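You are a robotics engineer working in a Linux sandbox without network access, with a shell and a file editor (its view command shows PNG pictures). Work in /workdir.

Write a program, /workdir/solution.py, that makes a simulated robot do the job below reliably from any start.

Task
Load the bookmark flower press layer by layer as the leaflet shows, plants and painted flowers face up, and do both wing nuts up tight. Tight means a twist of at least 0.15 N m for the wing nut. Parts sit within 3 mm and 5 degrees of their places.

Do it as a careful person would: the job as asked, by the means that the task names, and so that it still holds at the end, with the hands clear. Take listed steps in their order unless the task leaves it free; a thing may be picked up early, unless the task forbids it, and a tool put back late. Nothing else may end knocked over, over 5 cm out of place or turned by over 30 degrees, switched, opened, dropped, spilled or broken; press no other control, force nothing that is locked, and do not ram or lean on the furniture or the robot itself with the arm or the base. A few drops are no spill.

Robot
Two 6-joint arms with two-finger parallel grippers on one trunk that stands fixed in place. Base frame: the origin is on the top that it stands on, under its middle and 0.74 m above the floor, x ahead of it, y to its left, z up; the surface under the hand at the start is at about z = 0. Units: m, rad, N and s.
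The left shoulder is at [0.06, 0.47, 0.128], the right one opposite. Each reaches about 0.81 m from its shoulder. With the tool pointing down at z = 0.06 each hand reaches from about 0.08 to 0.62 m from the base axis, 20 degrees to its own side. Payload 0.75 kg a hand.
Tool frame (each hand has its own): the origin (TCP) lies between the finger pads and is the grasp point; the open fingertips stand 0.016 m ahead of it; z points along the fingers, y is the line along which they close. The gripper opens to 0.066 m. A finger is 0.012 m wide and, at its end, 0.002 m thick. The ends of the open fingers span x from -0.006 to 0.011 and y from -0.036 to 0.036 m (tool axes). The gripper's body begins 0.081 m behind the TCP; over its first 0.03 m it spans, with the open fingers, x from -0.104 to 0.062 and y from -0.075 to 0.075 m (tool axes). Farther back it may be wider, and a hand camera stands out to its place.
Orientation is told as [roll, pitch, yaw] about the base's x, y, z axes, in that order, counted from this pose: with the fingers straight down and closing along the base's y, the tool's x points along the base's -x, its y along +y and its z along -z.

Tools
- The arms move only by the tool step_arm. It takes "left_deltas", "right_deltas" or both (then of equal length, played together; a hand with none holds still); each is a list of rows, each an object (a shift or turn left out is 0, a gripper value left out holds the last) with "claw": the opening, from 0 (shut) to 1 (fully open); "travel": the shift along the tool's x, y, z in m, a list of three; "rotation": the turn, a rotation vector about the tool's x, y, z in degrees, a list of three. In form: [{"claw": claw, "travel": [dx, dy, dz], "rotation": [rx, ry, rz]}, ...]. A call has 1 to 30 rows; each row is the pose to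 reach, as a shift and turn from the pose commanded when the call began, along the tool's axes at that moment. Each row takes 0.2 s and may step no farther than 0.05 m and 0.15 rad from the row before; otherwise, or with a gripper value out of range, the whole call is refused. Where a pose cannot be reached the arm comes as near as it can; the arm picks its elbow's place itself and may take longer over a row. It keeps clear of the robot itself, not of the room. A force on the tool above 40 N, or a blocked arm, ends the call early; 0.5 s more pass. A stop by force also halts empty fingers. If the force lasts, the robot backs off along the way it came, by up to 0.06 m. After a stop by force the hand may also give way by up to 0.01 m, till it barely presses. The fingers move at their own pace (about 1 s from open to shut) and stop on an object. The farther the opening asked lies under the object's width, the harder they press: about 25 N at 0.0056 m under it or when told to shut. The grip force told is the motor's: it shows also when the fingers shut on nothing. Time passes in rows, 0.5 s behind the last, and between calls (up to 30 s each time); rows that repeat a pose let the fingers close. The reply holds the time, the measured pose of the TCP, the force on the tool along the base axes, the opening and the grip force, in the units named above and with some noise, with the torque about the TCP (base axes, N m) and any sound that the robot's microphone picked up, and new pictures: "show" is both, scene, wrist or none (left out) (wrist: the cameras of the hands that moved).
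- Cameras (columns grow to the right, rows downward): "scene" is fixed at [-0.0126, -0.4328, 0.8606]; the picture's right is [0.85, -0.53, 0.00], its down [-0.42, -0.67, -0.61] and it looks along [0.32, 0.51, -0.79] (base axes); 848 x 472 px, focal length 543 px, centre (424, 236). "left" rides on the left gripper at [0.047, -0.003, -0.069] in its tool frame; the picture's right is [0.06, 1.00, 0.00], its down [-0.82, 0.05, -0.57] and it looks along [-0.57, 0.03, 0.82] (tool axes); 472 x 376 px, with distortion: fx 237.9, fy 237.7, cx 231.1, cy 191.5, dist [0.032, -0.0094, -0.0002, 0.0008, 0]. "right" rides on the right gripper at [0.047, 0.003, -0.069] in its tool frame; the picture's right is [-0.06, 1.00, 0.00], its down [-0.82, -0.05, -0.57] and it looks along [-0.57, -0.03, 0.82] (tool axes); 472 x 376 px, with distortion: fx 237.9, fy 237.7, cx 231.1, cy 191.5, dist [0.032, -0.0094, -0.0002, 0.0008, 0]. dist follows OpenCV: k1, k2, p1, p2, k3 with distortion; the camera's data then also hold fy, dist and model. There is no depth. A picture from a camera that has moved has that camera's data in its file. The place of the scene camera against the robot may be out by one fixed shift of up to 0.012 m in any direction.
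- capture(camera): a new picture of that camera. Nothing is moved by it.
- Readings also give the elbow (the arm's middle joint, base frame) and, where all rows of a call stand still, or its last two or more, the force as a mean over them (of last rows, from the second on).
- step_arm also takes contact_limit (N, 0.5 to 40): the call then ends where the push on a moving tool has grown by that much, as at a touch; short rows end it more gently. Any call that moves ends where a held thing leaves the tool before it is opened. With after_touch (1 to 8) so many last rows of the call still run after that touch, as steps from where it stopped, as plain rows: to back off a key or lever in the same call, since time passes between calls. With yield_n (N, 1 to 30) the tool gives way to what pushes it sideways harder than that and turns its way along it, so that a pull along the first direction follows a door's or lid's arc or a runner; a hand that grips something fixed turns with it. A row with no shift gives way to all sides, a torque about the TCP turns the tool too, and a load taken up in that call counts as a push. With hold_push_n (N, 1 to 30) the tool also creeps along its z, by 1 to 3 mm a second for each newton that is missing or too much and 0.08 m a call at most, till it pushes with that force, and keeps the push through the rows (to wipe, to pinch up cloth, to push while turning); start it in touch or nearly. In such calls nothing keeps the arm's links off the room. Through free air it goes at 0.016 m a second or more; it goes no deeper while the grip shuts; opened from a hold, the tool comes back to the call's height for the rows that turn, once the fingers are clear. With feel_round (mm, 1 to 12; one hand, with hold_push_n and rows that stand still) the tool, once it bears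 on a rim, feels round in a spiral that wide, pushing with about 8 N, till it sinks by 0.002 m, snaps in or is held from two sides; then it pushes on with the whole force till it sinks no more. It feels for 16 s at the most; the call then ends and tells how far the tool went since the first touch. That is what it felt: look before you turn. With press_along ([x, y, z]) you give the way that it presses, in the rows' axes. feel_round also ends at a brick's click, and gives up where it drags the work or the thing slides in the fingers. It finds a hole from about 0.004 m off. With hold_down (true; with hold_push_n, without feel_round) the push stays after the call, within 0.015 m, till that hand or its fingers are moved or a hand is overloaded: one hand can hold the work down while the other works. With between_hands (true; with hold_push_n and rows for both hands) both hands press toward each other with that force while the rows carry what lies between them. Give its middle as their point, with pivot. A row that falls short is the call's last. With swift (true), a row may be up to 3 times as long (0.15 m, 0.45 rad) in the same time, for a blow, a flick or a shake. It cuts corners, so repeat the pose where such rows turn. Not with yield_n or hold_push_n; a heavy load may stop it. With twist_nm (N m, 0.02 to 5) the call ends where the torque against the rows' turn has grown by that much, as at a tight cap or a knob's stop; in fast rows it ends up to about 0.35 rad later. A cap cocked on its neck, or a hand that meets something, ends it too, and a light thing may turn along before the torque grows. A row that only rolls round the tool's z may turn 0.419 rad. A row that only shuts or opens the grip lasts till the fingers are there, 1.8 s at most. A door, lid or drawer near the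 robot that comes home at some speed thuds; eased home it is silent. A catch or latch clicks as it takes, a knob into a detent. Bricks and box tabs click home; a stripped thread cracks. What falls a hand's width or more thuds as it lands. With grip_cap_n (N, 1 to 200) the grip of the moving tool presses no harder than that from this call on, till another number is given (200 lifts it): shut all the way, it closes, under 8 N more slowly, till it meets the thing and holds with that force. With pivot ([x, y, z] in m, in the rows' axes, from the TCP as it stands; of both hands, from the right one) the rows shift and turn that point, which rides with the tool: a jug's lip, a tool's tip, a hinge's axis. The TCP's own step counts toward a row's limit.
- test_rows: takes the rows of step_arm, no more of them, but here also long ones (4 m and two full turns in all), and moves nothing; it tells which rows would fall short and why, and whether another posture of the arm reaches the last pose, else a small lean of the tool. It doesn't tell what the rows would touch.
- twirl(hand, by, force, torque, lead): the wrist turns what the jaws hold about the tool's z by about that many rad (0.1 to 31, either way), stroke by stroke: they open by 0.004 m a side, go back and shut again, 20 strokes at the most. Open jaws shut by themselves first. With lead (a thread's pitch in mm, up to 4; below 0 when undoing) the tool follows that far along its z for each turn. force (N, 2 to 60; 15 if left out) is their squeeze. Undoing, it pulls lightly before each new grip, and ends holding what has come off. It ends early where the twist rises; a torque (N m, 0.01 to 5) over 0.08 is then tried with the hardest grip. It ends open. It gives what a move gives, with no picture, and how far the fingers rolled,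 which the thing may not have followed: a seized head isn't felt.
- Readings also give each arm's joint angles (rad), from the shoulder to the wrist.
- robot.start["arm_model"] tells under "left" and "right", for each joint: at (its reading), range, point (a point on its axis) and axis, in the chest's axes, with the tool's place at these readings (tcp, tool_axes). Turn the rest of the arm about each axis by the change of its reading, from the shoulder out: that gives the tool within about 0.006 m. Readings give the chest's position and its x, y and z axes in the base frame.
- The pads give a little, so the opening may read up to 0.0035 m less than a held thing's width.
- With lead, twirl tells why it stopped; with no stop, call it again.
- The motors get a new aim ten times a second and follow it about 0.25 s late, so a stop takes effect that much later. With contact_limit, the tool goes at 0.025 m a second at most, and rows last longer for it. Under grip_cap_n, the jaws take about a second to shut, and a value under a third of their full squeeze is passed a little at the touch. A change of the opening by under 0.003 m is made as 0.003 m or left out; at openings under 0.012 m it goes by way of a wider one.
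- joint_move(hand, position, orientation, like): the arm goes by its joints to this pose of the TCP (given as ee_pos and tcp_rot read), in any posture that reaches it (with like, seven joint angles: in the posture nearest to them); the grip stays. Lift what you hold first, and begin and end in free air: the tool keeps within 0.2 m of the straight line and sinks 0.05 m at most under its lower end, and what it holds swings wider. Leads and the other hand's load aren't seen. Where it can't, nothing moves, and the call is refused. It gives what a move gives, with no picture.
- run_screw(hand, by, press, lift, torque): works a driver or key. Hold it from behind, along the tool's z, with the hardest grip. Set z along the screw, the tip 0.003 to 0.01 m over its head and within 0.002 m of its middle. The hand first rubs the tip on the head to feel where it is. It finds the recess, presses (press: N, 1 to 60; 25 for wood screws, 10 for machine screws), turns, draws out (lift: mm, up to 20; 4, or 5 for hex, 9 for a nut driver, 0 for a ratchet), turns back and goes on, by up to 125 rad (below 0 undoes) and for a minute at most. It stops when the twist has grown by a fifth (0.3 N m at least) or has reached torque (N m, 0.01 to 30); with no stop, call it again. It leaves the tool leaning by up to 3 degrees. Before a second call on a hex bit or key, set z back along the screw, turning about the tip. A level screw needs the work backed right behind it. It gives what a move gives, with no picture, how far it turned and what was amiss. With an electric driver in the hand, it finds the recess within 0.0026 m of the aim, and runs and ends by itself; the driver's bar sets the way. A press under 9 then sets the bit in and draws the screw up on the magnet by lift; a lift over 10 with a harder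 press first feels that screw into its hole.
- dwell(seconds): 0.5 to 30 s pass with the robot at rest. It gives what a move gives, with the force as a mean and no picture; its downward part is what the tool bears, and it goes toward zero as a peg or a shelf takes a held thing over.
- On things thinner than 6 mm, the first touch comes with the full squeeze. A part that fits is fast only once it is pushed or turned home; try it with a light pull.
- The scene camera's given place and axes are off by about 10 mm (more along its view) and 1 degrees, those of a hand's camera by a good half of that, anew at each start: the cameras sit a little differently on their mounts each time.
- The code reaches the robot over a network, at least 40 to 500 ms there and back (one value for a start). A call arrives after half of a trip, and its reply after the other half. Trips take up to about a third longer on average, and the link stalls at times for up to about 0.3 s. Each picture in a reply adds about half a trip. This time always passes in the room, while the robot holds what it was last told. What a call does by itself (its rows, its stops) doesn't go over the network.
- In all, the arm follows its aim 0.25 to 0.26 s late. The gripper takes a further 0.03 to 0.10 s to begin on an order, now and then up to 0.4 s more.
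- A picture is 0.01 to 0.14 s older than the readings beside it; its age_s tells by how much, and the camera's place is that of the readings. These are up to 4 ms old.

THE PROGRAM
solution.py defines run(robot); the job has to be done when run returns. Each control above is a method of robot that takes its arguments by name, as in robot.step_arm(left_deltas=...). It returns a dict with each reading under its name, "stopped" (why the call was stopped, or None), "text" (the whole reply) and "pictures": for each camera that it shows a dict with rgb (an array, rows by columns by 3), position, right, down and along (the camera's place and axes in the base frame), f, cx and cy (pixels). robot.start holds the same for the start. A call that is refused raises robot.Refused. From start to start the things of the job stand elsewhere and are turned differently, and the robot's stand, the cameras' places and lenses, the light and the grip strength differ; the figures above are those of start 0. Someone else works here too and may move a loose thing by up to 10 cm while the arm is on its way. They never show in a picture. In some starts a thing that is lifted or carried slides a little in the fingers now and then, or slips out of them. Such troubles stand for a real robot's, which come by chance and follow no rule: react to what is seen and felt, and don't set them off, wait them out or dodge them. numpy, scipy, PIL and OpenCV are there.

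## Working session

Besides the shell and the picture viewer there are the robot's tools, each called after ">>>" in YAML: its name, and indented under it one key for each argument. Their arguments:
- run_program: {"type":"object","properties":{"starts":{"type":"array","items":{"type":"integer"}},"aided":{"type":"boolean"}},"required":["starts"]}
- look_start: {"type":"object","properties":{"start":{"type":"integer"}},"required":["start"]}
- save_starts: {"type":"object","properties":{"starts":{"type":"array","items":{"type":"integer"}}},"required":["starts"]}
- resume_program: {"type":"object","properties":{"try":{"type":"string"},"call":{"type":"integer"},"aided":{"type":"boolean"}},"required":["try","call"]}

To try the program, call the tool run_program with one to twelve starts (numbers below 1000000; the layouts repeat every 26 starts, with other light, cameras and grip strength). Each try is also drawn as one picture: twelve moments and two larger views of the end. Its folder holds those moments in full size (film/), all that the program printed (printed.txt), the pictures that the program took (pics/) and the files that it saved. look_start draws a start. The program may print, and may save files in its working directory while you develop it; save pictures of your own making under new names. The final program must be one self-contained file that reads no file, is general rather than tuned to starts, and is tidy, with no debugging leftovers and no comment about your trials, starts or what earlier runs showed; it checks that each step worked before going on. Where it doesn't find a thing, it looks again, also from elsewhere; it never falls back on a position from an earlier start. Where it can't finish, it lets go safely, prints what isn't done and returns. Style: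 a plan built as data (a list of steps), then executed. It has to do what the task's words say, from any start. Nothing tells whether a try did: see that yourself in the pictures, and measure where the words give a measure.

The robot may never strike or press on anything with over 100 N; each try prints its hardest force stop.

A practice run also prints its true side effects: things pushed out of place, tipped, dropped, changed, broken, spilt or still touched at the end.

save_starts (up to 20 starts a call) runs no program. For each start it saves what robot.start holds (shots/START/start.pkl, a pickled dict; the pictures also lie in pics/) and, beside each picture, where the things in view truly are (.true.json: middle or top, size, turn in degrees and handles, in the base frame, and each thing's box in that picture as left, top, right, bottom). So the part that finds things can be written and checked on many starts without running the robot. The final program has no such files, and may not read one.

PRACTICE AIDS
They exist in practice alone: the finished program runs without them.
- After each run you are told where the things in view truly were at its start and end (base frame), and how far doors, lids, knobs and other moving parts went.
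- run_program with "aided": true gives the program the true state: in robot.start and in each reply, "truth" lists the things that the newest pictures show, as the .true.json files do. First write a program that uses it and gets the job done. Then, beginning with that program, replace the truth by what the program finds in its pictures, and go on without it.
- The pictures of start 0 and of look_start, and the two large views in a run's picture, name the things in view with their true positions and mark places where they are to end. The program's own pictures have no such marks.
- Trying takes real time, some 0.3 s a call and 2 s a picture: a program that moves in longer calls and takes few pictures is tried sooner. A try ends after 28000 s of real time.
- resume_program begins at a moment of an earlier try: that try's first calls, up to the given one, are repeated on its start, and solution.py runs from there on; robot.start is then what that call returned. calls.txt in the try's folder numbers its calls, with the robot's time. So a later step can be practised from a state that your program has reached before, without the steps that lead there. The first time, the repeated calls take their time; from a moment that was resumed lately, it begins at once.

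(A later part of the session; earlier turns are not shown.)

```bash
cd /workdir && ls && cat build.sh && wc -l src/* && ls runs 2>/dev/null | tail -20
```

```text
build.sh
dev.py
ed.py
exp
fake.py
pics
runs
shots
solution.py
src
start0
t.py
t1.py
t10.py
t11.py
t12.py
t13.py
t14.py
t15.py
t16.py
t17.py
t18.py
t2.py
t3.py
t4.py
t5.py
t6.py
t7.py
t8.py
t9.py
tab.py
timing.py
tmp
tr.py
v.py
#!/bin/bash
cat /workdir/src/[a-w]_*.py ${1:-/workdir/src/z_main.py} > /workdir/solution.py
   142 src/a_geom.py
   115 src/b_view.py
   119 src/c_grid.py
   285 src/d_edges.py
   115 src/e_nut.py
   273 src/f_find.py
    49 src/g_room.py
   385 src/h_arm.py
   488 src/m_job.py
   216 src/n_nuts.py
   252 src/o_screw.py
    77 src/w_debug.py
    73 src/z_main.py
  2589 total
023_start13
023_start3
023_start5
023_start9
024_start26
024_start31
024_start32
024_start33
024_start34
024_start35
024_start37
024_start39
024_start42
024_start44
024_start45
024_start48
025_start1
025_start2
025_start20
025_start45
```

```bash
cd /workdir && cat src/a_geom.py src/b_view.py src/c_grid.py
```

```text
import copy
import itertools
import os
import pickle

import cv2
import numpy as np
from scipy import ndimage
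from scipy.spatial.transform import Rotation


# ---------------------------------------------------------------- geometry

TOOL_DOWN = np.diag([-1.0, 1.0, -1.0])
FULL_GAP = 0.066
TIP = 0.016


def unit(v):
    v = np.asarray(v, float)
    return v / np.maximum(np.linalg.norm(v, axis=-1, keepdims=True), 1e-12)


def turn(vector):
    return Rotation.from_rotvec(vector).as_matrix()


def turn_of(matrix):
    return Rotation.from_matrix(matrix[:3, :3]).as_rotvec()


def frame(rotation=None, origin=(0.0, 0.0, 0.0)):
    pose = np.eye(4)
    if rotation is not None:
        pose[:3, :3] = rotation
    pose[:3, 3] = origin
    return pose


def flat_frame(x, y, z, yaw):
    return frame(turn([0.0, 0.0, yaw]), (x, y, z))


def shifted(pose, shift):
    return frame(pose[:3, :3], pose[:3, 3] + shift)


def inverse(pose):
    return frame(pose[:3, :3].T, -pose[:3, :3].T @ pose[:3, 3])


def apply(pose, points):
    return np.asarray(points, float) @ pose[:3, :3].T + pose[:3, 3]


def nudged(pose, change):
    """The pose shifted by change[:3] and turned about its own origin by change[3:], in the outer axes."""
    return frame(turn(change[3:]) @ pose[:3, :3], pose[:3, 3] + change[:3])


def difference(pose, other):
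    """The change that nudges other into pose."""
    return np.r_[pose[:3, 3] - other[:3, 3], turn_of(pose[:3, :3] @ other[:3, :3].T)]


def yaw_of(pose):
    return float(np.arctan2(pose[1, 0], pose[0, 0]))


def wrap(angle, period=2 * np.pi):
    return (angle + period / 2) % period - period / 2


def angle_between(a, b):
    return float(np.arccos(np.clip(unit(a) @ unit(b), -1.0, 1.0)))


def robust_fit(residuals, state, update, steps, scales, prior=None):
    """Gauss-Newton with a Cauchy loss; gives the state and its covariance.

    residuals(state) are the errors, update(state, change) moves the state, steps are small
    changes for the derivatives, scales are the loss widths of the successive rounds and
    prior(state) gives further errors, which are not made robust.
    """
    size = len(steps)
    normal = np.eye(size)
    for scale in scales:
        nearby = [update(state, change) for change in np.diag(steps)]
        error = residuals(state)
        slope = np.stack([residuals(s) - error for s in nearby], 1) / steps
        weight = 1.0 / (1.0 + (error / scale) ** 2)
        normal = slope.T @ (slope * weight[:, None]) + 1e-9 * np.eye(size)
        pull = slope.T @ (weight * error)
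        if prior is not None:
            error = prior(state)
            slope = np.stack([prior(s) - error for s in nearby], 1) / steps
            normal += slope.T @ slope
            pull += slope.T @ error
        state = update(state, -np.linalg.solve(normal, pull))
    return state, np.linalg.inv(normal)


POSE_STEPS = np.array([1e-5, 1e-5, 1e-5, 1e-4, 1e-4, 1e-4])


class Chain:
    """Kinematics of one arm, in the base frame."""

    JOINTS = [0, 1, 3, 4, 5, 6]

    def __init__(self, model, chest):
        self.home = np.array(model['at'])[self.JOINTS]
        self.limits = np.array(model['range'])[self.JOINTS]
        self.points = apply(chest, np.array(model['point'])[self.JOINTS])
        self.axes = unit(np.array(model['axis'])[self.JOINTS]) @ chest[:3, :3].T
        axes = Rotation.from_matrix(np.array(model['tool_axes']).T).as_matrix()
        self.tool = chest @ frame(axes, model['tcp'])

    def links(self, joints):
        """The tool's pose, and a point and the direction of each joint's axis."""
        moved, lines = np.eye(4), []
        for point, axis, rotation in zip(self.points, self.axes, turn(self.axes * (joints - self.home)[:, None])):
            lines.append((apply(moved, point), moved[:3, :3] @ axis))
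            moved = moved @ frame(rotation, point - rotation @ point)
        return (moved @ self.tool, *np.array(lines).transpose(1, 0, 2))

    def forward(self, joints):
        return self.links(joints)[0]

    def solve(self, target, joints):
        """The joints for a tool pose, searched from the given ones; None where there are none."""
        joints = np.array(joints, float)
        for _ in range(60):
            pose, points, axes = self.links(joints)
            slope = np.hstack([np.cross(axes, pose[:3, 3] - points), axes]).T
            error = difference(target, pose)
            if np.abs(error).max() < 2e-6:
                return joints
            change = slope.T @ np.linalg.solve(slope @ slope.T + 1e-6 * np.eye(6), error)
            joints += change * min(1.0, 0.35 / np.abs(change).max())
            joints[:5] = np.clip(joints[:5], self.limits[:5, 0], self.limits[:5, 1])
        return None


# ---------------------------------------------------------------- pictures

class View:
    """One picture with its lens; pose is the camera's frame (right, down, along) on the mat."""

    def __init__(self, picture, tint=(1.0, 1.0, 1.0)):
        self.rgb = np.minimum(np.asarray(picture['rgb'])[..., :3] / tint, 255 / max(tint)).astype(np.float32)
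        self.height, self.width = self.rgb.shape[:2]
        self.focal = np.array([picture['f'], picture.get('fy', picture['f'])], float)
        self.centre = np.array([picture['cx'], picture['cy']], float) - 0.5
        self.dist = np.array(picture.get('dist', np.zeros(5)), float)
        axes = np.array([picture['right'], picture['down'], picture['along']], float).T
        self.told = frame(Rotation.from_matrix(axes).as_matrix(), picture['position'])
        self.pose = self.told
        self.hidden = np.zeros((self.height, self.width), np.uint8)

    def copy(self):
        twin = copy.copy(self)
        twin.hidden = self.hidden.copy()
        return twin

    def _distort(self, xy):
        k1, k2, p1, p2, k3 = self.dist
        x, y = xy[..., 0], xy[..., 1]
        r2 = np.minimum(x * x + y * y, 2.5)
        gain = 1 + r2 * (k1 + r2 * (k2 + r2 * k3))
        return np.stack([x * gain + 2 * p1 * x * y + p2 * (r2 + 2 * x * x),
                         y * gain + p1 * (r2 + 2 * y * y) + 2 * p2 * x * y], -1)

    def pixels(self, points):
        """Where points given in the camera's frame show."""
        points = np.asarray(points, float)
        return self._distort(points[..., :2] / np.maximum(points[..., 2:], 1e-3)) * self.focal + self.centre

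    def project(self, points):
        return self.pixels(apply(inverse(self.pose), points))

    def rays(self, pixels):
        """Directions in the camera's frame, with a depth of one."""
        seen = (np.asarray(pixels, float) - self.centre) / self.focal
        xy = seen.copy()
        for _ in range(5):
            xy += seen - self._distort(xy)
        return np.concatenate([xy, np.ones_like(xy[..., :1])], -1)

    def on_level(self, pixels, z):
        rays = self.rays(pixels) @ self.pose[:3, :3].T
        return self.pose[:3, 3] + rays * (z - self.pose[2, 3]) / np.minimum(rays[..., 2:], -1e-3)

    def inside(self, pixels, margin=2):
        return ((pixels >= margin) & (pixels <= [self.width - 1 - margin, self.height - 1 - margin])).all(-1)

    def clear(self, pixels):
        """Which pixels lie in the picture and are not hidden."""
        at = np.clip(np.round(pixels), 0, [self.width - 1, self.height - 1]).astype(int)
        return self.inside(pixels) & (self.hidden[at[..., 1], at[..., 0]] == 0)

    def hide(self, outline, margin=3):
        corners = np.round(np.clip(outline, -3000, 3000)).astype(np.int32)
        cv2.fillPoly(self.hidden, [corners], 1)
        cv2.polylines(self.hidden, [corners], True, 1, 2 * margin)


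def sample(image, pixels):
    """Bilinear reading of an image at pixel places of any shape."""
    where = [pixels[..., 1], pixels[..., 0]]
    if image.ndim == 2:
        return ndimage.map_coordinates(image, where, output=np.float32, order=1, mode='nearest')
    return np.stack([sample(image[..., k], pixels) for k in range(image.shape[2])], -1)


def blueness(rgb):
    return (rgb[..., 2] - rgb[..., 0]) / (rgb[..., 2] + rgb[..., 0] + 20.0)


def is_mat(rgb):
    return (blueness(rgb) > 0.2) & (rgb[..., 2] > 1.1 * rgb[..., 1]) & (rgb[..., 1] > 1.15 * rgb[..., 0])


def is_table(rgb):
    return (rgb[..., 1] > 1.07 * rgb[..., 0]) & (rgb[..., 1] > 1.0 * rgb[..., 2]) & (rgb[..., 2] > 0.75 * rgb[..., 1])


def colour_cast(picture):
    """By what factors a camera tints red, green and blue, told by the table's pale green."""
    red, green, blue = np.asarray(picture['rgb'], float)[..., :3].reshape(-1, 3).T
    table = (red > 0.6 * green) & (red < 0.92 * green) & (blue > 0.65 * green) & (blue < 1.03 * green)
    table &= (green > 70) & (green < 250)
    if table.sum() < 2000:
        return np.ones(3)
    ratios = np.median(np.c_[red, green, blue][table] / green[table, None], 0)
    return np.clip(ratios / [0.8, 1.0, 0.88], 0.88, 1.12)


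def line_points(view):
    """Points on the mat's thin pale lines, with the direction across the line at each."""
    image = view.rgb[..., 0] + 0.5 * view.rgb[..., 1]
    dx, dy, dxx, dxy, dyy = (ndimage.gaussian_filter(image, 1.2, order=order)
                             for order in ((0, 1), (1, 0), (0, 2), (1, 1), (2, 0)))
    bend = (dxx + dyy) / 2 - np.hypot((dxx - dyy) / 2, dxy)
    rows, cols = np.nonzero(bend < -1.3)
    at = rows, cols
    angle = 0.5 * np.arctan2(2 * dxy[at], dxx[at] - dyy[at]) + np.pi / 2
    across = np.stack([np.cos(angle), np.sin(angle)], 1)
    offset = -(dx[at] * across[:, 0] + dy[at] * across[:, 1]) / bend[at]
    points = np.stack([cols, rows], 1) + offset[:, None] * across
    keep = (np.abs(offset) < 0.55) & view.inside(points, 4) & (dxx[at] + dyy[at] - bend[at] > 0.4 * bend[at])
    points, across = points[keep], across[keep]
    soft = cv2.GaussianBlur(view.rgb, (0, 0), 0.8)
    one, two = sample(soft, points + 4 * across), sample(soft, points - 4 * across)
    keep = (np.minimum(blueness(one), blueness(two)) > 0.17) & (np.minimum(one[:, 2], two[:, 2]) > 35)
    keep &= np.abs(one[:, 2] - two[:, 2]) < 0.12 * (one[:, 2] + two[:, 2])
    return points[keep], across[keep]


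# ---------------------------------------------------------------- the mat's grid as a ruler

MAT_TOP = 0.008
MAT_HALF = np.array([0.16, 0.39])
GRID = 0.0497
GRID_LINES = (1e-3 * np.array([-148.36, -98.83, -49.32, 0.22, 49.15, 98.74, 147.4]),
              1e-3 * np.array([-348.0, -299.03, -249.02, -198.92, -149.14, -99.19, -49.65, 0.35,
                               49.58, 99.13, 149.1, 198.87, 248.96, 298.27, 348.29]))


def nearest_line(axis, value):
    level = np.empty_like(value)
    for k, lines in enumerate(GRID_LINES):
        level[axis == k] = lines[np.abs(value[axis == k, None] - lines).argmin(1)]
    return level


class Grid:
    """The grid lines seen in one picture; they give the camera's pose over the mat."""

    def __init__(self, view):
        self.view = view
        self.focal = float(view.focal[0])
        points, across = line_points(view)
        shown = view.clear(points)
        points, across = points[shown], across[shown]
        self.rays = view.rays(points)
        self.planes = unit(np.cross(self.rays, view.rays(points + across[:, ::-1] * [1, -1])))

    def spots(self, pose, chosen=slice(None)):
        rays = self.rays[chosen] @ pose[:3, :3].T
        return pose[:2, 3] + rays[:, :2] * (MAT_TOP - pose[2, 3]) / np.minimum(rays[:, 2:], -1e-3)

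    def families(self, pose):
        """For each point the axis across its line, and how far the line is from running square to it."""
        skew = (self.planes @ pose[:3, :3].T)[:, [1, 0]]
        axis = np.abs(skew).argmin(1)
        return axis, skew[np.arange(len(axis)), axis]

    def errors(self, pose, chosen, axis, level):
        """Distances in pixels from the points to their lines."""
        planes = np.zeros((len(axis), 3))
        planes[np.arange(len(axis)), axis] = pose[2, 3] - MAT_TOP
        planes[:, 2] = level - pose[axis, 3]
        planes = planes @ pose[:3, :3]
        return self.focal * (planes * self.rays[chosen]).sum(1) / np.linalg.norm(planes[:, :2], axis=1)

    def match(self, pose, reach):
        axis, skew = self.families(pose)
        spots = self.spots(pose)
        value = spots[np.arange(len(axis)), axis]
        level = nearest_line(axis, value)
        error = self.errors(pose, slice(None), axis, level)
        near = np.linalg.norm(spots - pose[:2, 3], axis=1) < 3.2 * pose[2, 3]
        chosen = near & (np.abs(skew) < 0.1) & (np.abs(error) < reach) & (np.abs(value - level) < 0.012)
        return chosen, axis[chosen], level[chosen]

    def rough(self, guess):
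        """Turns the guess till the lines run square, then slides it till they fall on the grid."""
        def lean(pose, change):
            return nudged(pose, np.r_[0, 0, 0, change])

        pose, _ = robust_fit(lambda p: self.families(p)[1] / 0.05, guess, lean, POSE_STEPS[3:],
                             [2, 2, 1, 1, 0.5, 0.5, 0.3], lambda p: difference(p, guess)[3:] / 0.05)
        axis, skew = self.families(pose)
        height = pose[2, 3] - MAT_TOP
        reach = (self.spots(pose) - pose[:2, 3]) / height
        good = (np.abs(skew) < 0.04) & (np.linalg.norm(reach, axis=1) < 2.0)
        heights = height + np.linspace(-0.025, 0.025, 101)
        waves = np.array([np.exp(2j * np.pi / GRID * np.outer(heights, reach[good & (axis == k), k])).sum(1)
                          for k in (0, 1)])
        best = (np.abs(waves).sum(0) * (1 - 30 * (heights - height) ** 2)).argmax()
        place = -np.angle(waves[:, best]) * GRID / (2 * np.pi)
        place = guess[:2, 3] + wrap(place - guess[:2, 3], GRID)
        return frame(pose[:3, :3], (*place, MAT_TOP + heights[best]))

    def refine(self, pose, guess, spread):
        """The pose that fits best, its covariance and the number of points that bear it out."""
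        cover = np.diag(spread ** 2)
        for reach in (8.0, 4.0, 2.0, 1.0):
            chosen, axis, level = self.match(pose, reach)
            pose, cover = robust_fit(lambda p: self.errors(p, chosen, axis, level) / 2.0, pose, nudged, POSE_STEPS,
                                     [reach / 6] * 2, lambda p: difference(p, guess) / spread)
        return pose, cover, int(self.match(pose, 0.7)[0].sum())

    def locate(self, guess, spread):
        if len(self.rays) < 60:
            return guess, np.diag(spread ** 2), 0
        fits = [self.refine(first, guess, spread) for first in (guess, self.rough(guess))]
        return max(fits, key=lambda fit: fit[2] * np.exp(-0.003 * np.sum((difference(fit[0], guess) / spread) ** 2)))

    def first_fix(self, told, least):
        """The camera's pose over the mat from a rough pose over the table; the mat's rim tells which lines show."""
        if len(self.rays) < least:
            return None
        level = (self.planes @ told[:3, :3].T)
        heading = np.angle(np.exp(4j * np.arctan2(level[:, 1], level[:, 0])).sum()) / 4
        square = flat_frame(0, 0, 0, -heading) @ told
        pose = self.rough(shifted(square, np.r_[-np.median(self.spots(square), 0), 0]))
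        view = self.view
        pixels = np.stack(np.meshgrid(np.arange(4, view.width, 5), np.arange(4, view.height, 5)), -1).reshape(-1, 2)
        pixels = pixels[view.clear(pixels)]
        view.pose = pose
        spots = view.on_level(pixels, MAT_TOP)[:, :2]
        colours = sample(view.rgb, pixels)
        near = np.linalg.norm(spots - pose[:2, 3], axis=1) < 0.6
        mat, table = spots[near & is_mat(colours)], spots[near & is_table(colours)]
        shifts = GRID * np.array(list(itertools.product(range(-5, 6), range(-9, 10))))
        scores = np.array([(np.abs(mat + shift) < MAT_HALF).all(1).sum()
                           - (np.abs(table + shift) < MAT_HALF).all(1).sum() for shift in shifts])
        best, second = np.argsort(-scores)[:2]
        if scores[best] - scores[second] < 20:
            return None
        pose = shifted(pose, np.r_[shifts[best], 0])
        for _ in range(3):
            pose, _, count = self.locate(pose, np.array([0.01] * 3 + [0.03] * 3))
        return pose if count > least else None
```

```bash
cd /workdir && cat src/d_edges.py src/e_nut.py
```

```text
# ---------------------------------------------------------------- fitting outlines

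def normals_in(view, pose, points, along, outward):
    """Pixels of outline points (pose: the thing in the camera's frame) and the outward normals there."""
    pixels = view.pixels(apply(pose, points))
    tangent = unit(view.pixels(apply(pose, points + 1e-4 * along)) - pixels)
    normals = tangent[:, ::-1] * [1, -1]
    side = ((view.pixels(apply(pose, points + 1e-4 * outward)) - pixels) * normals).sum(1)
    return pixels, normals * np.where(side < 0, -1, 1)[:, None]


def find_edges(image, pixels, normals, reach, inner=None, outer=None):
    """The sharpest edge along each normal, and its steepness.

    In a grey image only rises count. inner(colours) and outer(colours) weigh an edge by what lies next to it.
    """
    offsets = np.arange(-reach - 3.0, reach + 3.01, 0.5)
    profile = sample(image, pixels[:, None] + offsets[None, :, None] * normals[:, None])
    rise = 2 * ndimage.gaussian_filter1d(profile, 1.2, axis=1, order=1)
    if image.ndim == 3:
        rise = np.linalg.norm(rise, axis=2) / np.sqrt(3)
    peaks = (rise[:, 5:-5] >= rise[:, 4:-6]) & (rise[:, 5:-5] >= rise[:, 6:-4])
    worth = peaks * rise[:, 5:-5] * (1 - 0.5 * (offsets[5:-5] / (reach + 1)) ** 2)
    if inner is not None:
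        worth = worth * inner(profile[:, :-10])
    if outer is not None:
        worth = worth * outer(profile[:, 10:])
    rows, best = np.arange(len(worth)), worth.argmax(1) + 5
    before, peak, after = rise[rows, best - 1], rise[rows, best], rise[rows, best + 1]
    between = np.clip((after - before) / np.maximum(2 * (2 * peak - before - after), 1e-6), -0.5, 0.5)
    return pixels + (offsets[best] + 0.5 * between)[:, None] * normals, worth.max(1)


def finger_outline(gap, side):
    """The corners of one finger's outline as its camera sees it, in the tool's frame."""
    corners = np.array([[0.01395, 0.01558, -0.014], [0.0083, 0.001, 0.016], [0.0083, 0.0, 0.016],
                        [-0.0019, 0.0, 0.016], [-0.01593, 0.00393, -0.024]])
    corners[:, 1] = (corners[:, 1] + gap / 2) * side
    return corners


def finger_edges(gap, side):
    corners = finger_outline(gap, side)
    points, along, outward = [], [], []
    for start, count, out in ((0, 14, (1, 0, 0)), (2, 10, (0, -side, 0)), (3, 16, (0, -side, 0))):
        run = corners[start + 1] - corners[start]
        points.append(corners[start] + np.outer(np.linspace(0.15, 0.85, count), run))
        along.append(np.tile(unit(run), (count, 1)))
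        outward.append(np.tile(out, (count, 1)))
    return [np.vstack(part).astype(float) for part in (points, along, outward)]


def hide_fingers(view, mount, gap):
    for side in (-1, 1):
        corners = finger_outline(gap, side)
        top = corners[1] + np.outer(np.linspace(2.4, 0, 8), corners[0] - corners[1])
        bottom = corners[3] + np.outer(np.linspace(0, 2.4, 8), corners[4] - corners[3])
        pixels = view.pixels(apply(inverse(mount), np.vstack([top, corners[2], bottom])))
        view.hide(np.vstack([pixels, [view.centre + [side * 900, 900]]]))


def fit_mount(shots, told):
    """The camera's true frame in the tool's, from (view, finger gap) pairs; its covariance; the share that fits."""
    spread = np.array([0.008, 0.008, 0.012, 0.012, 0.012, 0.012])
    models = [(view, finger_edges(gap, side)) for view, gap in shots for side in (-1, 1)]

    def fitted(mount, found, width):
        def errors(pose):
            return np.concatenate([((view.pixels(apply(inverse(pose), model[0])) - spots) * normals).sum(1)[good]
                                   for (view, model), (spots, normals, good) in zip(models, found)])
        mount, cover = robust_fit(errors, mount, nudged, POSE_STEPS, width, lambda p: difference(p, told) / spread)
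        return mount, cover, errors(mount)

    found = []
    shifts = np.stack(np.meshgrid(np.arange(-70, 71, 2), np.arange(-70, 71, 2)), -1).reshape(-1, 1, 2)
    for view, model in models:
        pixels, normals = normals_in(view, inverse(told), *model)
        light = np.clip(cv2.GaussianBlur(view.rgb.max(2), (0, 0), 1.0), 45, 85)
        score = (sample(light, pixels + shifts + 3 * normals) - sample(light, pixels + shifts - 3 * normals)).sum(1)
        found.append((pixels + shifts[score.argmax()], normals, np.ones(len(pixels), bool)))
    mount, cover, error = fitted(told, found, [50, 20, 8, 4])
    for reach in (6, 4, 2, 2):
        found = []
        for view, model in models:
            pixels, normals = normals_in(view, inverse(mount), *model)
            light = view.rgb.max(2)
            spots, rise = find_edges(np.minimum(light, 95) if reach > 2 else light, pixels, normals, reach)
            found.append((spots, normals, (rise > 6) & view.inside(spots)))
        mount, cover, error = fitted(mount, found, [reach / 4] * 2)
    return mount, cover, float((np.abs(error) < 0.8).sum()) / (40 * len(models))


def fit_outline(views, shape, guess, spread, reaches=(10, 6, 3, 2, 1.5), axes=None):
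    """The pose of a shape, the share of its visible outline that fits, and the covariance.

    spread says how far the guess may be out, along and about the given axes (the mat's, if left out).
    """
    basis = np.kron(np.eye(2), np.eye(3) if axes is None else axes[:3, :3])
    pose, cover, error, shown = guess, np.diag(np.square(spread)), np.zeros(0), 0
    for reach in reaches:
        found = [shape.find(view, pose, reach) for view in views]
        weights = np.concatenate([part[3] for part in found])
        shown = len(weights)
        if np.count_nonzero(weights) < 10:
            return pose, 0.0, cover

        def errors(state):
            return weights * np.concatenate([((view.project(apply(state, points)) - spots) * normals).sum(1)
                                             for view, (points, spots, normals, _) in zip(views, found)])
        pose, cover = robust_fit(errors, pose, nudged, POSE_STEPS, [reach / 3, reach / 4],
                                 lambda p: difference(p, guess) @ basis / spread)
        error = errors(pose)[weights > 0] / np.sqrt(weights[weights > 0])
    return pose, float((np.abs(error) < 0.8).sum()) / max(shown, 30), cover


def circle(count):
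    """Unit vectors round the z axis, and the directions along the circle at them."""
    angle = np.linspace(0, 2 * np.pi, count, endpoint=False)
    ring = np.stack([np.cos(angle), np.sin(angle), 0 * angle], 1)
    return ring, np.cross([0, 0, 1.0], ring)


NO_EDGES = (np.zeros((0, 3)), np.zeros((0, 2)), np.zeros((0, 2)), np.zeros(0))


class Flat:
    """A flat part with holes. Its frame: the middle of the top face, x along it, z up."""

    half, height, holes = np.zeros(2), 0.0, np.zeros((1, 3))

    def corners(self):
        return np.array([[x * self.half[0], y * self.half[1], z] for z in (0, -self.height)
                         for x, y in ((-1, -1), (1, -1), (1, 1), (-1, 1))])

    @property
    def box(self):
        return np.r_[-self.half, -self.height], np.r_[self.half, 0.0]

    def mouths(self):
        """Where the bolts go in."""
        return self.holes - [0, 0, self.height]

    def rim(self, eye, points, along, outward):
        """Edge points with their weights; a wall that shows too narrow to be told apart counts by its middle."""
        sight = eye - points
        depth = np.linalg.norm(np.cross(sight, along), axis=1) * np.linalg.norm(sight, axis=1)
        wall = self.height * (sight * outward).sum(1) / depth
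        narrow = (wall > 0) & (wall < 0.008)
        return points - np.outer(narrow, [0, 0, self.height / 2]), along, outward, np.where(wall < 0.001, 1.0, 0.4)

    def hide(self, view, pose, margin=3):
        corners = self.corners()
        points = apply(pose, (corners[:, None, None] + (corners[:, None] - corners[:, None, None])
                              * np.linspace(0, 1, 7)[:, None]).reshape(-1, 3))
        points = points[apply(inverse(view.pose), points)[:, 2] > 0.015]
        if len(points) > 2:
            view.hide(cv2.convexHull(view.project(points).astype(np.float32))[:, 0], margin)

    def find(self, view, pose, reach):
        """The outline points that show, where their edges are found, the normals, and weights (0: no edge)."""
        seen = inverse(view.pose) @ pose
        face = view.pixels(apply(seen, self.face()))
        points, along, outward, weight = self.edges(inverse(seen)[:3, 3])
        pixels, normals = normals_in(view, seen, points, along, outward)
        shown = view.clear(pixels + 2 * normals) & view.clear(pixels - 2 * normals)
        shown &= apply(seen, points)[:, 2] > 0.02
        if view.clear(face).sum() < 12 or shown.sum() < 12:
            return NO_EDGES
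        colour = np.median(sample(view.rgb, face[view.clear(face)]), 0)

        def like_top(colours):
            tint = np.linalg.norm(unit(colours + 10) - unit(colour + 10), axis=-1)
            shade = np.minimum(colours.sum(-1) / (colour.sum() + 1), 0.85) / 0.85
            return np.exp(-(tint / 0.12) ** 2) * shade ** 3

        spots, rise = find_edges(view.rgb, pixels[shown], normals[shown], reach, like_top)
        return points[shown], spots, normals[shown], weight[shown] * np.clip(rise / 12, 0, 1) * (rise > 3)


class Slab(Flat):
    """A board or a sheet."""

    def __init__(self, length, width, height, drilled=True):
        self.half = np.array([length, width]) / 2
        self.height = height
        self.holes = np.array([[-HOLE_SPAN / 2, 0, 0], [HOLE_SPAN / 2, 0, 0]])
        self.drilled = drilled

    def face(self):
        x, y = np.meshgrid(np.linspace(-0.92, 0.92, 60), np.linspace(-0.85, 0.85, 15))
        return np.stack([x.ravel() * self.half[0], y.ravel() * self.half[1], 0 * x.ravel()], 1)

    def edges(self, eye):
        """Outline points seen from eye: places, directions along and outward, and how sharply each is defined."""
        parts = []
        for axis, count in ((0, 16), (1, 44)):
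            for sign in (-1, 1):
                along, outward = np.eye(3)[1 - axis], sign * np.eye(3)[axis]
                points = np.outer(np.linspace(-1, 1, count) * (self.half[1 - axis] - 0.004), along)
                points += outward * self.half[axis]
                parts.append(self.rim(eye, points, np.tile(along, (count, 1)), np.tile(outward, (count, 1))))
        ring, along = circle(20)
        for hole in self.holes if self.drilled else ():
            parts.append((hole + HOLE_RADIUS * ring, along, -ring, np.ones(20)))
        return [np.concatenate(part) for part in zip(*parts)]


class Washer(Flat):
    half, height, bore = np.array([0.01, 0.01]), 0.002, 0.0035

    def __init__(self, drilled=True):
        self.drilled = drilled

    def face(self):
        return np.vstack([radius * circle(24)[0] for radius in (0.0055, 0.008)])

    def edges(self, eye):
        ring, along = circle(48)
        parts = [self.rim(eye, self.half[0] * ring, along, ring)]
        if self.drilled:
            parts.append((self.bore * ring[::2], along[::2], -ring[::2], np.ones(24)))
        return [np.concatenate(part) for part in zip(*parts)]


HOLE_SPAN = 0.166
HOLE_RADIUS = 0.0038
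STRIP = Slab(0.19, 0.054, 0.004)
BOARD = Slab(0.2, 0.058, 0.012)
BASE = Slab(0.2, 0.058, 0.014, drilled=False)
WASHER = Washer()
THREADED_BOARD = Slab(0.2, 0.058, 0.012, drilled=False)
THREADED_WASHER = Washer(drilled=False)
BASE_TOP = MAT_TOP + BASE.height
BOLT_TOP = 0.068


def greyness(rgb):
    return np.exp(-((rgb.max(-1) - rgb.min(-1)) / (rgb.max(-1) + 10) / 0.2) ** 2)


class Bolts:
    """The bright upper parts of both bolts, in the frame of the base; a bolt with a washer is told by the washer."""

    RADIUS, TIP_RADIUS, CHAMFER, BRIGHT_FROM = 0.003, 0.0021, 0.0009, 0.044

    def __init__(self, stack_top, washers=()):
        self.washers = {end: [end * HOLE_SPAN / 2, 0, stack_top + WASHER.height - BASE_TOP] for end in washers}
        self.heights = np.arange(BOLT_TOP - 0.0015, max(stack_top + 0.002, self.BRIGHT_FROM), -0.0012) - BASE_TOP
        self.tips = BASE.holes + [0, 0, BOLT_TOP - BASE_TOP]

    def shafts(self):
        return BASE.holes[:, None] + np.outer(self.heights, [0, 0, 1.0])

    def find(self, view, pose, reach):
        seen = inverse(view.pose) @ pose
        eye, parts = inverse(seen)[:3, 3], [NO_EDGES]
        ring, along = circle(24)
        for place in self.washers.values():
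            points, spots, normals, weights = THREADED_WASHER.find(view, pose @ frame(None, place), reach)
            parts.append((points + place, spots, normals, 0.5 * weights))
        for end, tip, shaft in zip((-1, 1), self.tips, self.shafts()):
            depth = apply(seen, tip)[2]
            if depth < 0.03 or end in self.washers:
                continue
            radius = view.focal[0] * self.RADIUS / depth
            side = unit(np.cross([0, 0, 1.0], eye - tip))
            outward = np.repeat([side, -side], len(shaft), 0)
            lines = [(np.vstack([shaft, shaft]) + self.RADIUS * outward, np.tile([0, 0, 1.0], (len(outward), 1)),
                      outward, view.rgb, greyness, min(reach, radius))]
            if radius > 3.5:
                away = ring @ (tip - eye) / (eye - tip)[2]
                far = away > 0.3 * away.max()
                crest = np.where(away[:, None] > 1, self.TIP_RADIUS * ring, self.RADIUS * ring - [0, 0, self.CHAMFER])
                lines.append((tip + crest[far], along[far], ring[far], view.rgb, greyness, min(reach, 0.5 * radius)))
                lines.append((tip + self.TIP_RADIUS * ring[~far], along[~far], ring[~far], -view.rgb.min(2), None,
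                              min(reach, 0.3 * radius)))
            for points, run, out, image, inner, span in lines:
                pixels, normals = normals_in(view, seen, points, run, out)
                shown = view.clear(pixels + 2 * normals) & view.clear(pixels - 2 * normals)
                if shown.any():
                    spots, rise = find_edges(image, pixels[shown], normals[shown], np.ceil(2 * span) / 2, inner)
                    parts.append((points[shown], spots, normals[shown], np.clip(rise / 12, 0, 1) * (rise > 3)))
        return [np.concatenate(part) for part in zip(*parts)]


def brassiness(rgb):
    return (rgb[..., 0] - rgb[..., 2]) / (rgb[..., 0] + rgb[..., 2] + 20.0)


def like_nut(rgb):
    """From 0 to 1: how like brass a colour is, be it in the light or dark and greenish where it mirrors the room."""
    red, green = rgb[..., 0] - rgb[..., 2], rgb[..., 1] - rgb[..., 2]
    deep = np.clip(10 * green / (rgb[..., 1] + rgb[..., 2] + 12) - 0.9, 0, 1)
    return deep * np.clip((green - 0.58 * red) / (0.1 * np.abs(red) + 1), 0.15, 1)


class WingNut:
    """A hub with two wings. Its frame: the middle of the hub's underside, x along the wings, z up the bore."""

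    HUB = np.array([(6.4, 0.0), (6.75, 0.4), (6.75, 7.2), (6.4, 7.6)]) / 1000
    WING = np.array([(5.4, 2.0), (10.95, 2.95), (16.35, 8.9), (16.3, 14.7), (13.1, 16.55), (8.8, 13.75), (5.4, 7.85)]) / 1000
    THICKNESS = 0.003
    MIDDLE = np.array([0.0, 0.0, 0.008])
    GRIP_HEIGHT = 0.0118
    RESTING_SLOPE = 0.3
    half, height, holes = np.array([0.00675, 0.01635]), 0.0166, np.zeros((1, 3))

    def __init__(self):
        wing = np.array([(x, side * self.THICKNESS / 2, z) for x, z in self.WING for side in (-1, 1)])
        self.pieces = [np.vstack([circle(20)[0] * radius + [0, 0, z] for radius, z in self.HUB]), wing, wing * [-1, 1, 1]]
        self.points = np.vstack(self.pieces)
        self.box = self.points.min(0), self.points.max(0)
        self.turns = Rotation.random(3000, random_state=0).as_matrix()
        self.widths = np.array([((self.points - self.MIDDLE) @ way.T @ circle(24)[0].T).max(0) for way in self.turns])

    def mouths(self):
        return self.holes

    def guesses(self, view, blob, z, count):
        """Poses at this height in which the nut would be as wide in all directions as a blob of pixels."""
        middle = view.on_level(blob.mean(0), z)
        sight = middle - view.pose[:3, 3]
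        across = unit(np.cross(view.pose[:3, 1], sight))
        axes = np.c_[across, np.cross(unit(sight), across), unit(sight)]
        rays = view.rays(blob) @ view.pose[:3, :3].T @ axes
        ring = circle(24)[0]
        errors = (rays / rays[:, 2:] @ ring.T).max(0) * np.linalg.norm(sight) - self.widths
        shifts = errors @ ring / 12
        errors -= shifts @ ring.T + 0.7 * errors.mean(1, keepdims=True)
        misses, poses = errors.std(1), []
        while len(poses) < count and misses.min() < 0.0015:
            best = misses.argmin()
            poses.append(frame(axes @ self.turns[best], middle + axes @ shifts[best]) @ frame(None, -self.MIDDLE))
            alike = (self.turns * self.turns[best]).sum(1)
            misses[(np.abs(alike[:, 0]) > 0.9) & (alike[:, 2] > 0.9)] = np.inf
        return poses

    def outlines(self, view, pose):
        """For each convex piece the corners of its outline: as points of the nut, and as pixels."""
        seen = inverse(view.pose) @ pose
        for piece in self.pieces:
            pixels = view.pixels(apply(seen, piece))
            order = cv2.convexHull(pixels.astype(np.float32), returnPoints=False)[:, 0]
            yield piece[order], pixels[order]

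    def hide(self, view, pose, margin=3):
        for _, pixels in self.outlines(view, pose):
            view.hide(pixels, margin)

    def mask(self, view, pose):
        inside = np.zeros_like(view.hidden)
        for _, pixels in self.outlines(view, pose):
            cv2.fillPoly(inside, [np.round(np.clip(pixels, -3000, 3000)).astype(np.int32)], 1)
        return inside

    def slide(self, view, poses, reach):
        """The pose, slid level by up to reach pixels, in which the nut best covers what looks like brass."""
        brass = np.float32(like_nut(cv2.GaussianBlur(view.rgb, (0, 0), 1.0)) * (view.hidden == 0))
        brass = np.pad(brass, reach)
        best = (-np.inf, poses[0])
        for pose in poses:
            inside = self.mask(view, pose)
            around = cv2.dilate(inside, np.ones((11, 11), np.uint8))
            if inside.sum() > 20:
                x, y, width, height = cv2.boundingRect(around)
                pattern = np.float32(inside / inside.sum() - (around - inside) / (around - inside).sum())
                scores = cv2.matchTemplate(brass[y:y + height + 2 * reach, x:x + width + 2 * reach],
                                           pattern[y:y + height, x:x + width], cv2.TM_CCORR)
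                shift = np.array(np.unravel_index(scores.argmax(), scores.shape))[::-1] - reach
                middle = apply(pose, self.MIDDLE)
                if scores.max() > best[0]:
                    best = scores.max(), shifted(pose, view.on_level(view.project(middle) + shift, middle[2]) - middle)
        return best[1]

    def find(self, view, pose, reach):
        if apply(inverse(view.pose) @ pose, self.points)[:, 2].min() < 0.02:
            return NO_EDGES
        pieces = []
        for corners, pixels in self.outlines(view, pose):
            runs = np.roll(pixels, -1, 0) - pixels
            marks = np.r_[0, np.cumsum(np.linalg.norm(runs, axis=1))]
            steps = np.linspace(0, marks[-1], 40, endpoint=False) + marks[-1] / 80
            points = np.stack([np.interp(steps, marks, np.r_[column, column[0]]) for column in corners.T], 1)
            normals = unit(runs[:, ::-1] * [1, -1])
            pieces.append((points, normals[np.searchsorted(marks, steps) - 1], normals, (normals * pixels).sum(1)))
        points, normals = (np.vstack([piece[k] for piece in pieces]) for k in (0, 1))
        pixels = view.project(apply(pose, points))
        shown = view.clear(pixels + 2 * normals) & view.clear(pixels - 2 * normals)
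        for _, _, sides, levels in pieces:
            shown &= ((pixels + 1.5 * normals) @ sides.T - levels).max(1) > 0.7
        if shown.sum() < 12:
            return NO_EDGES
        spots, rise = find_edges(view.rgb, pixels[shown], normals[shown], reach,
                                 lambda colours: 0.05 + like_nut(colours), lambda colours: 1.1 - like_nut(colours))
        return points[shown], spots, normals[shown], np.clip(rise / 8, 0, 1) * (rise > 2)


NUT = WingNut()
```

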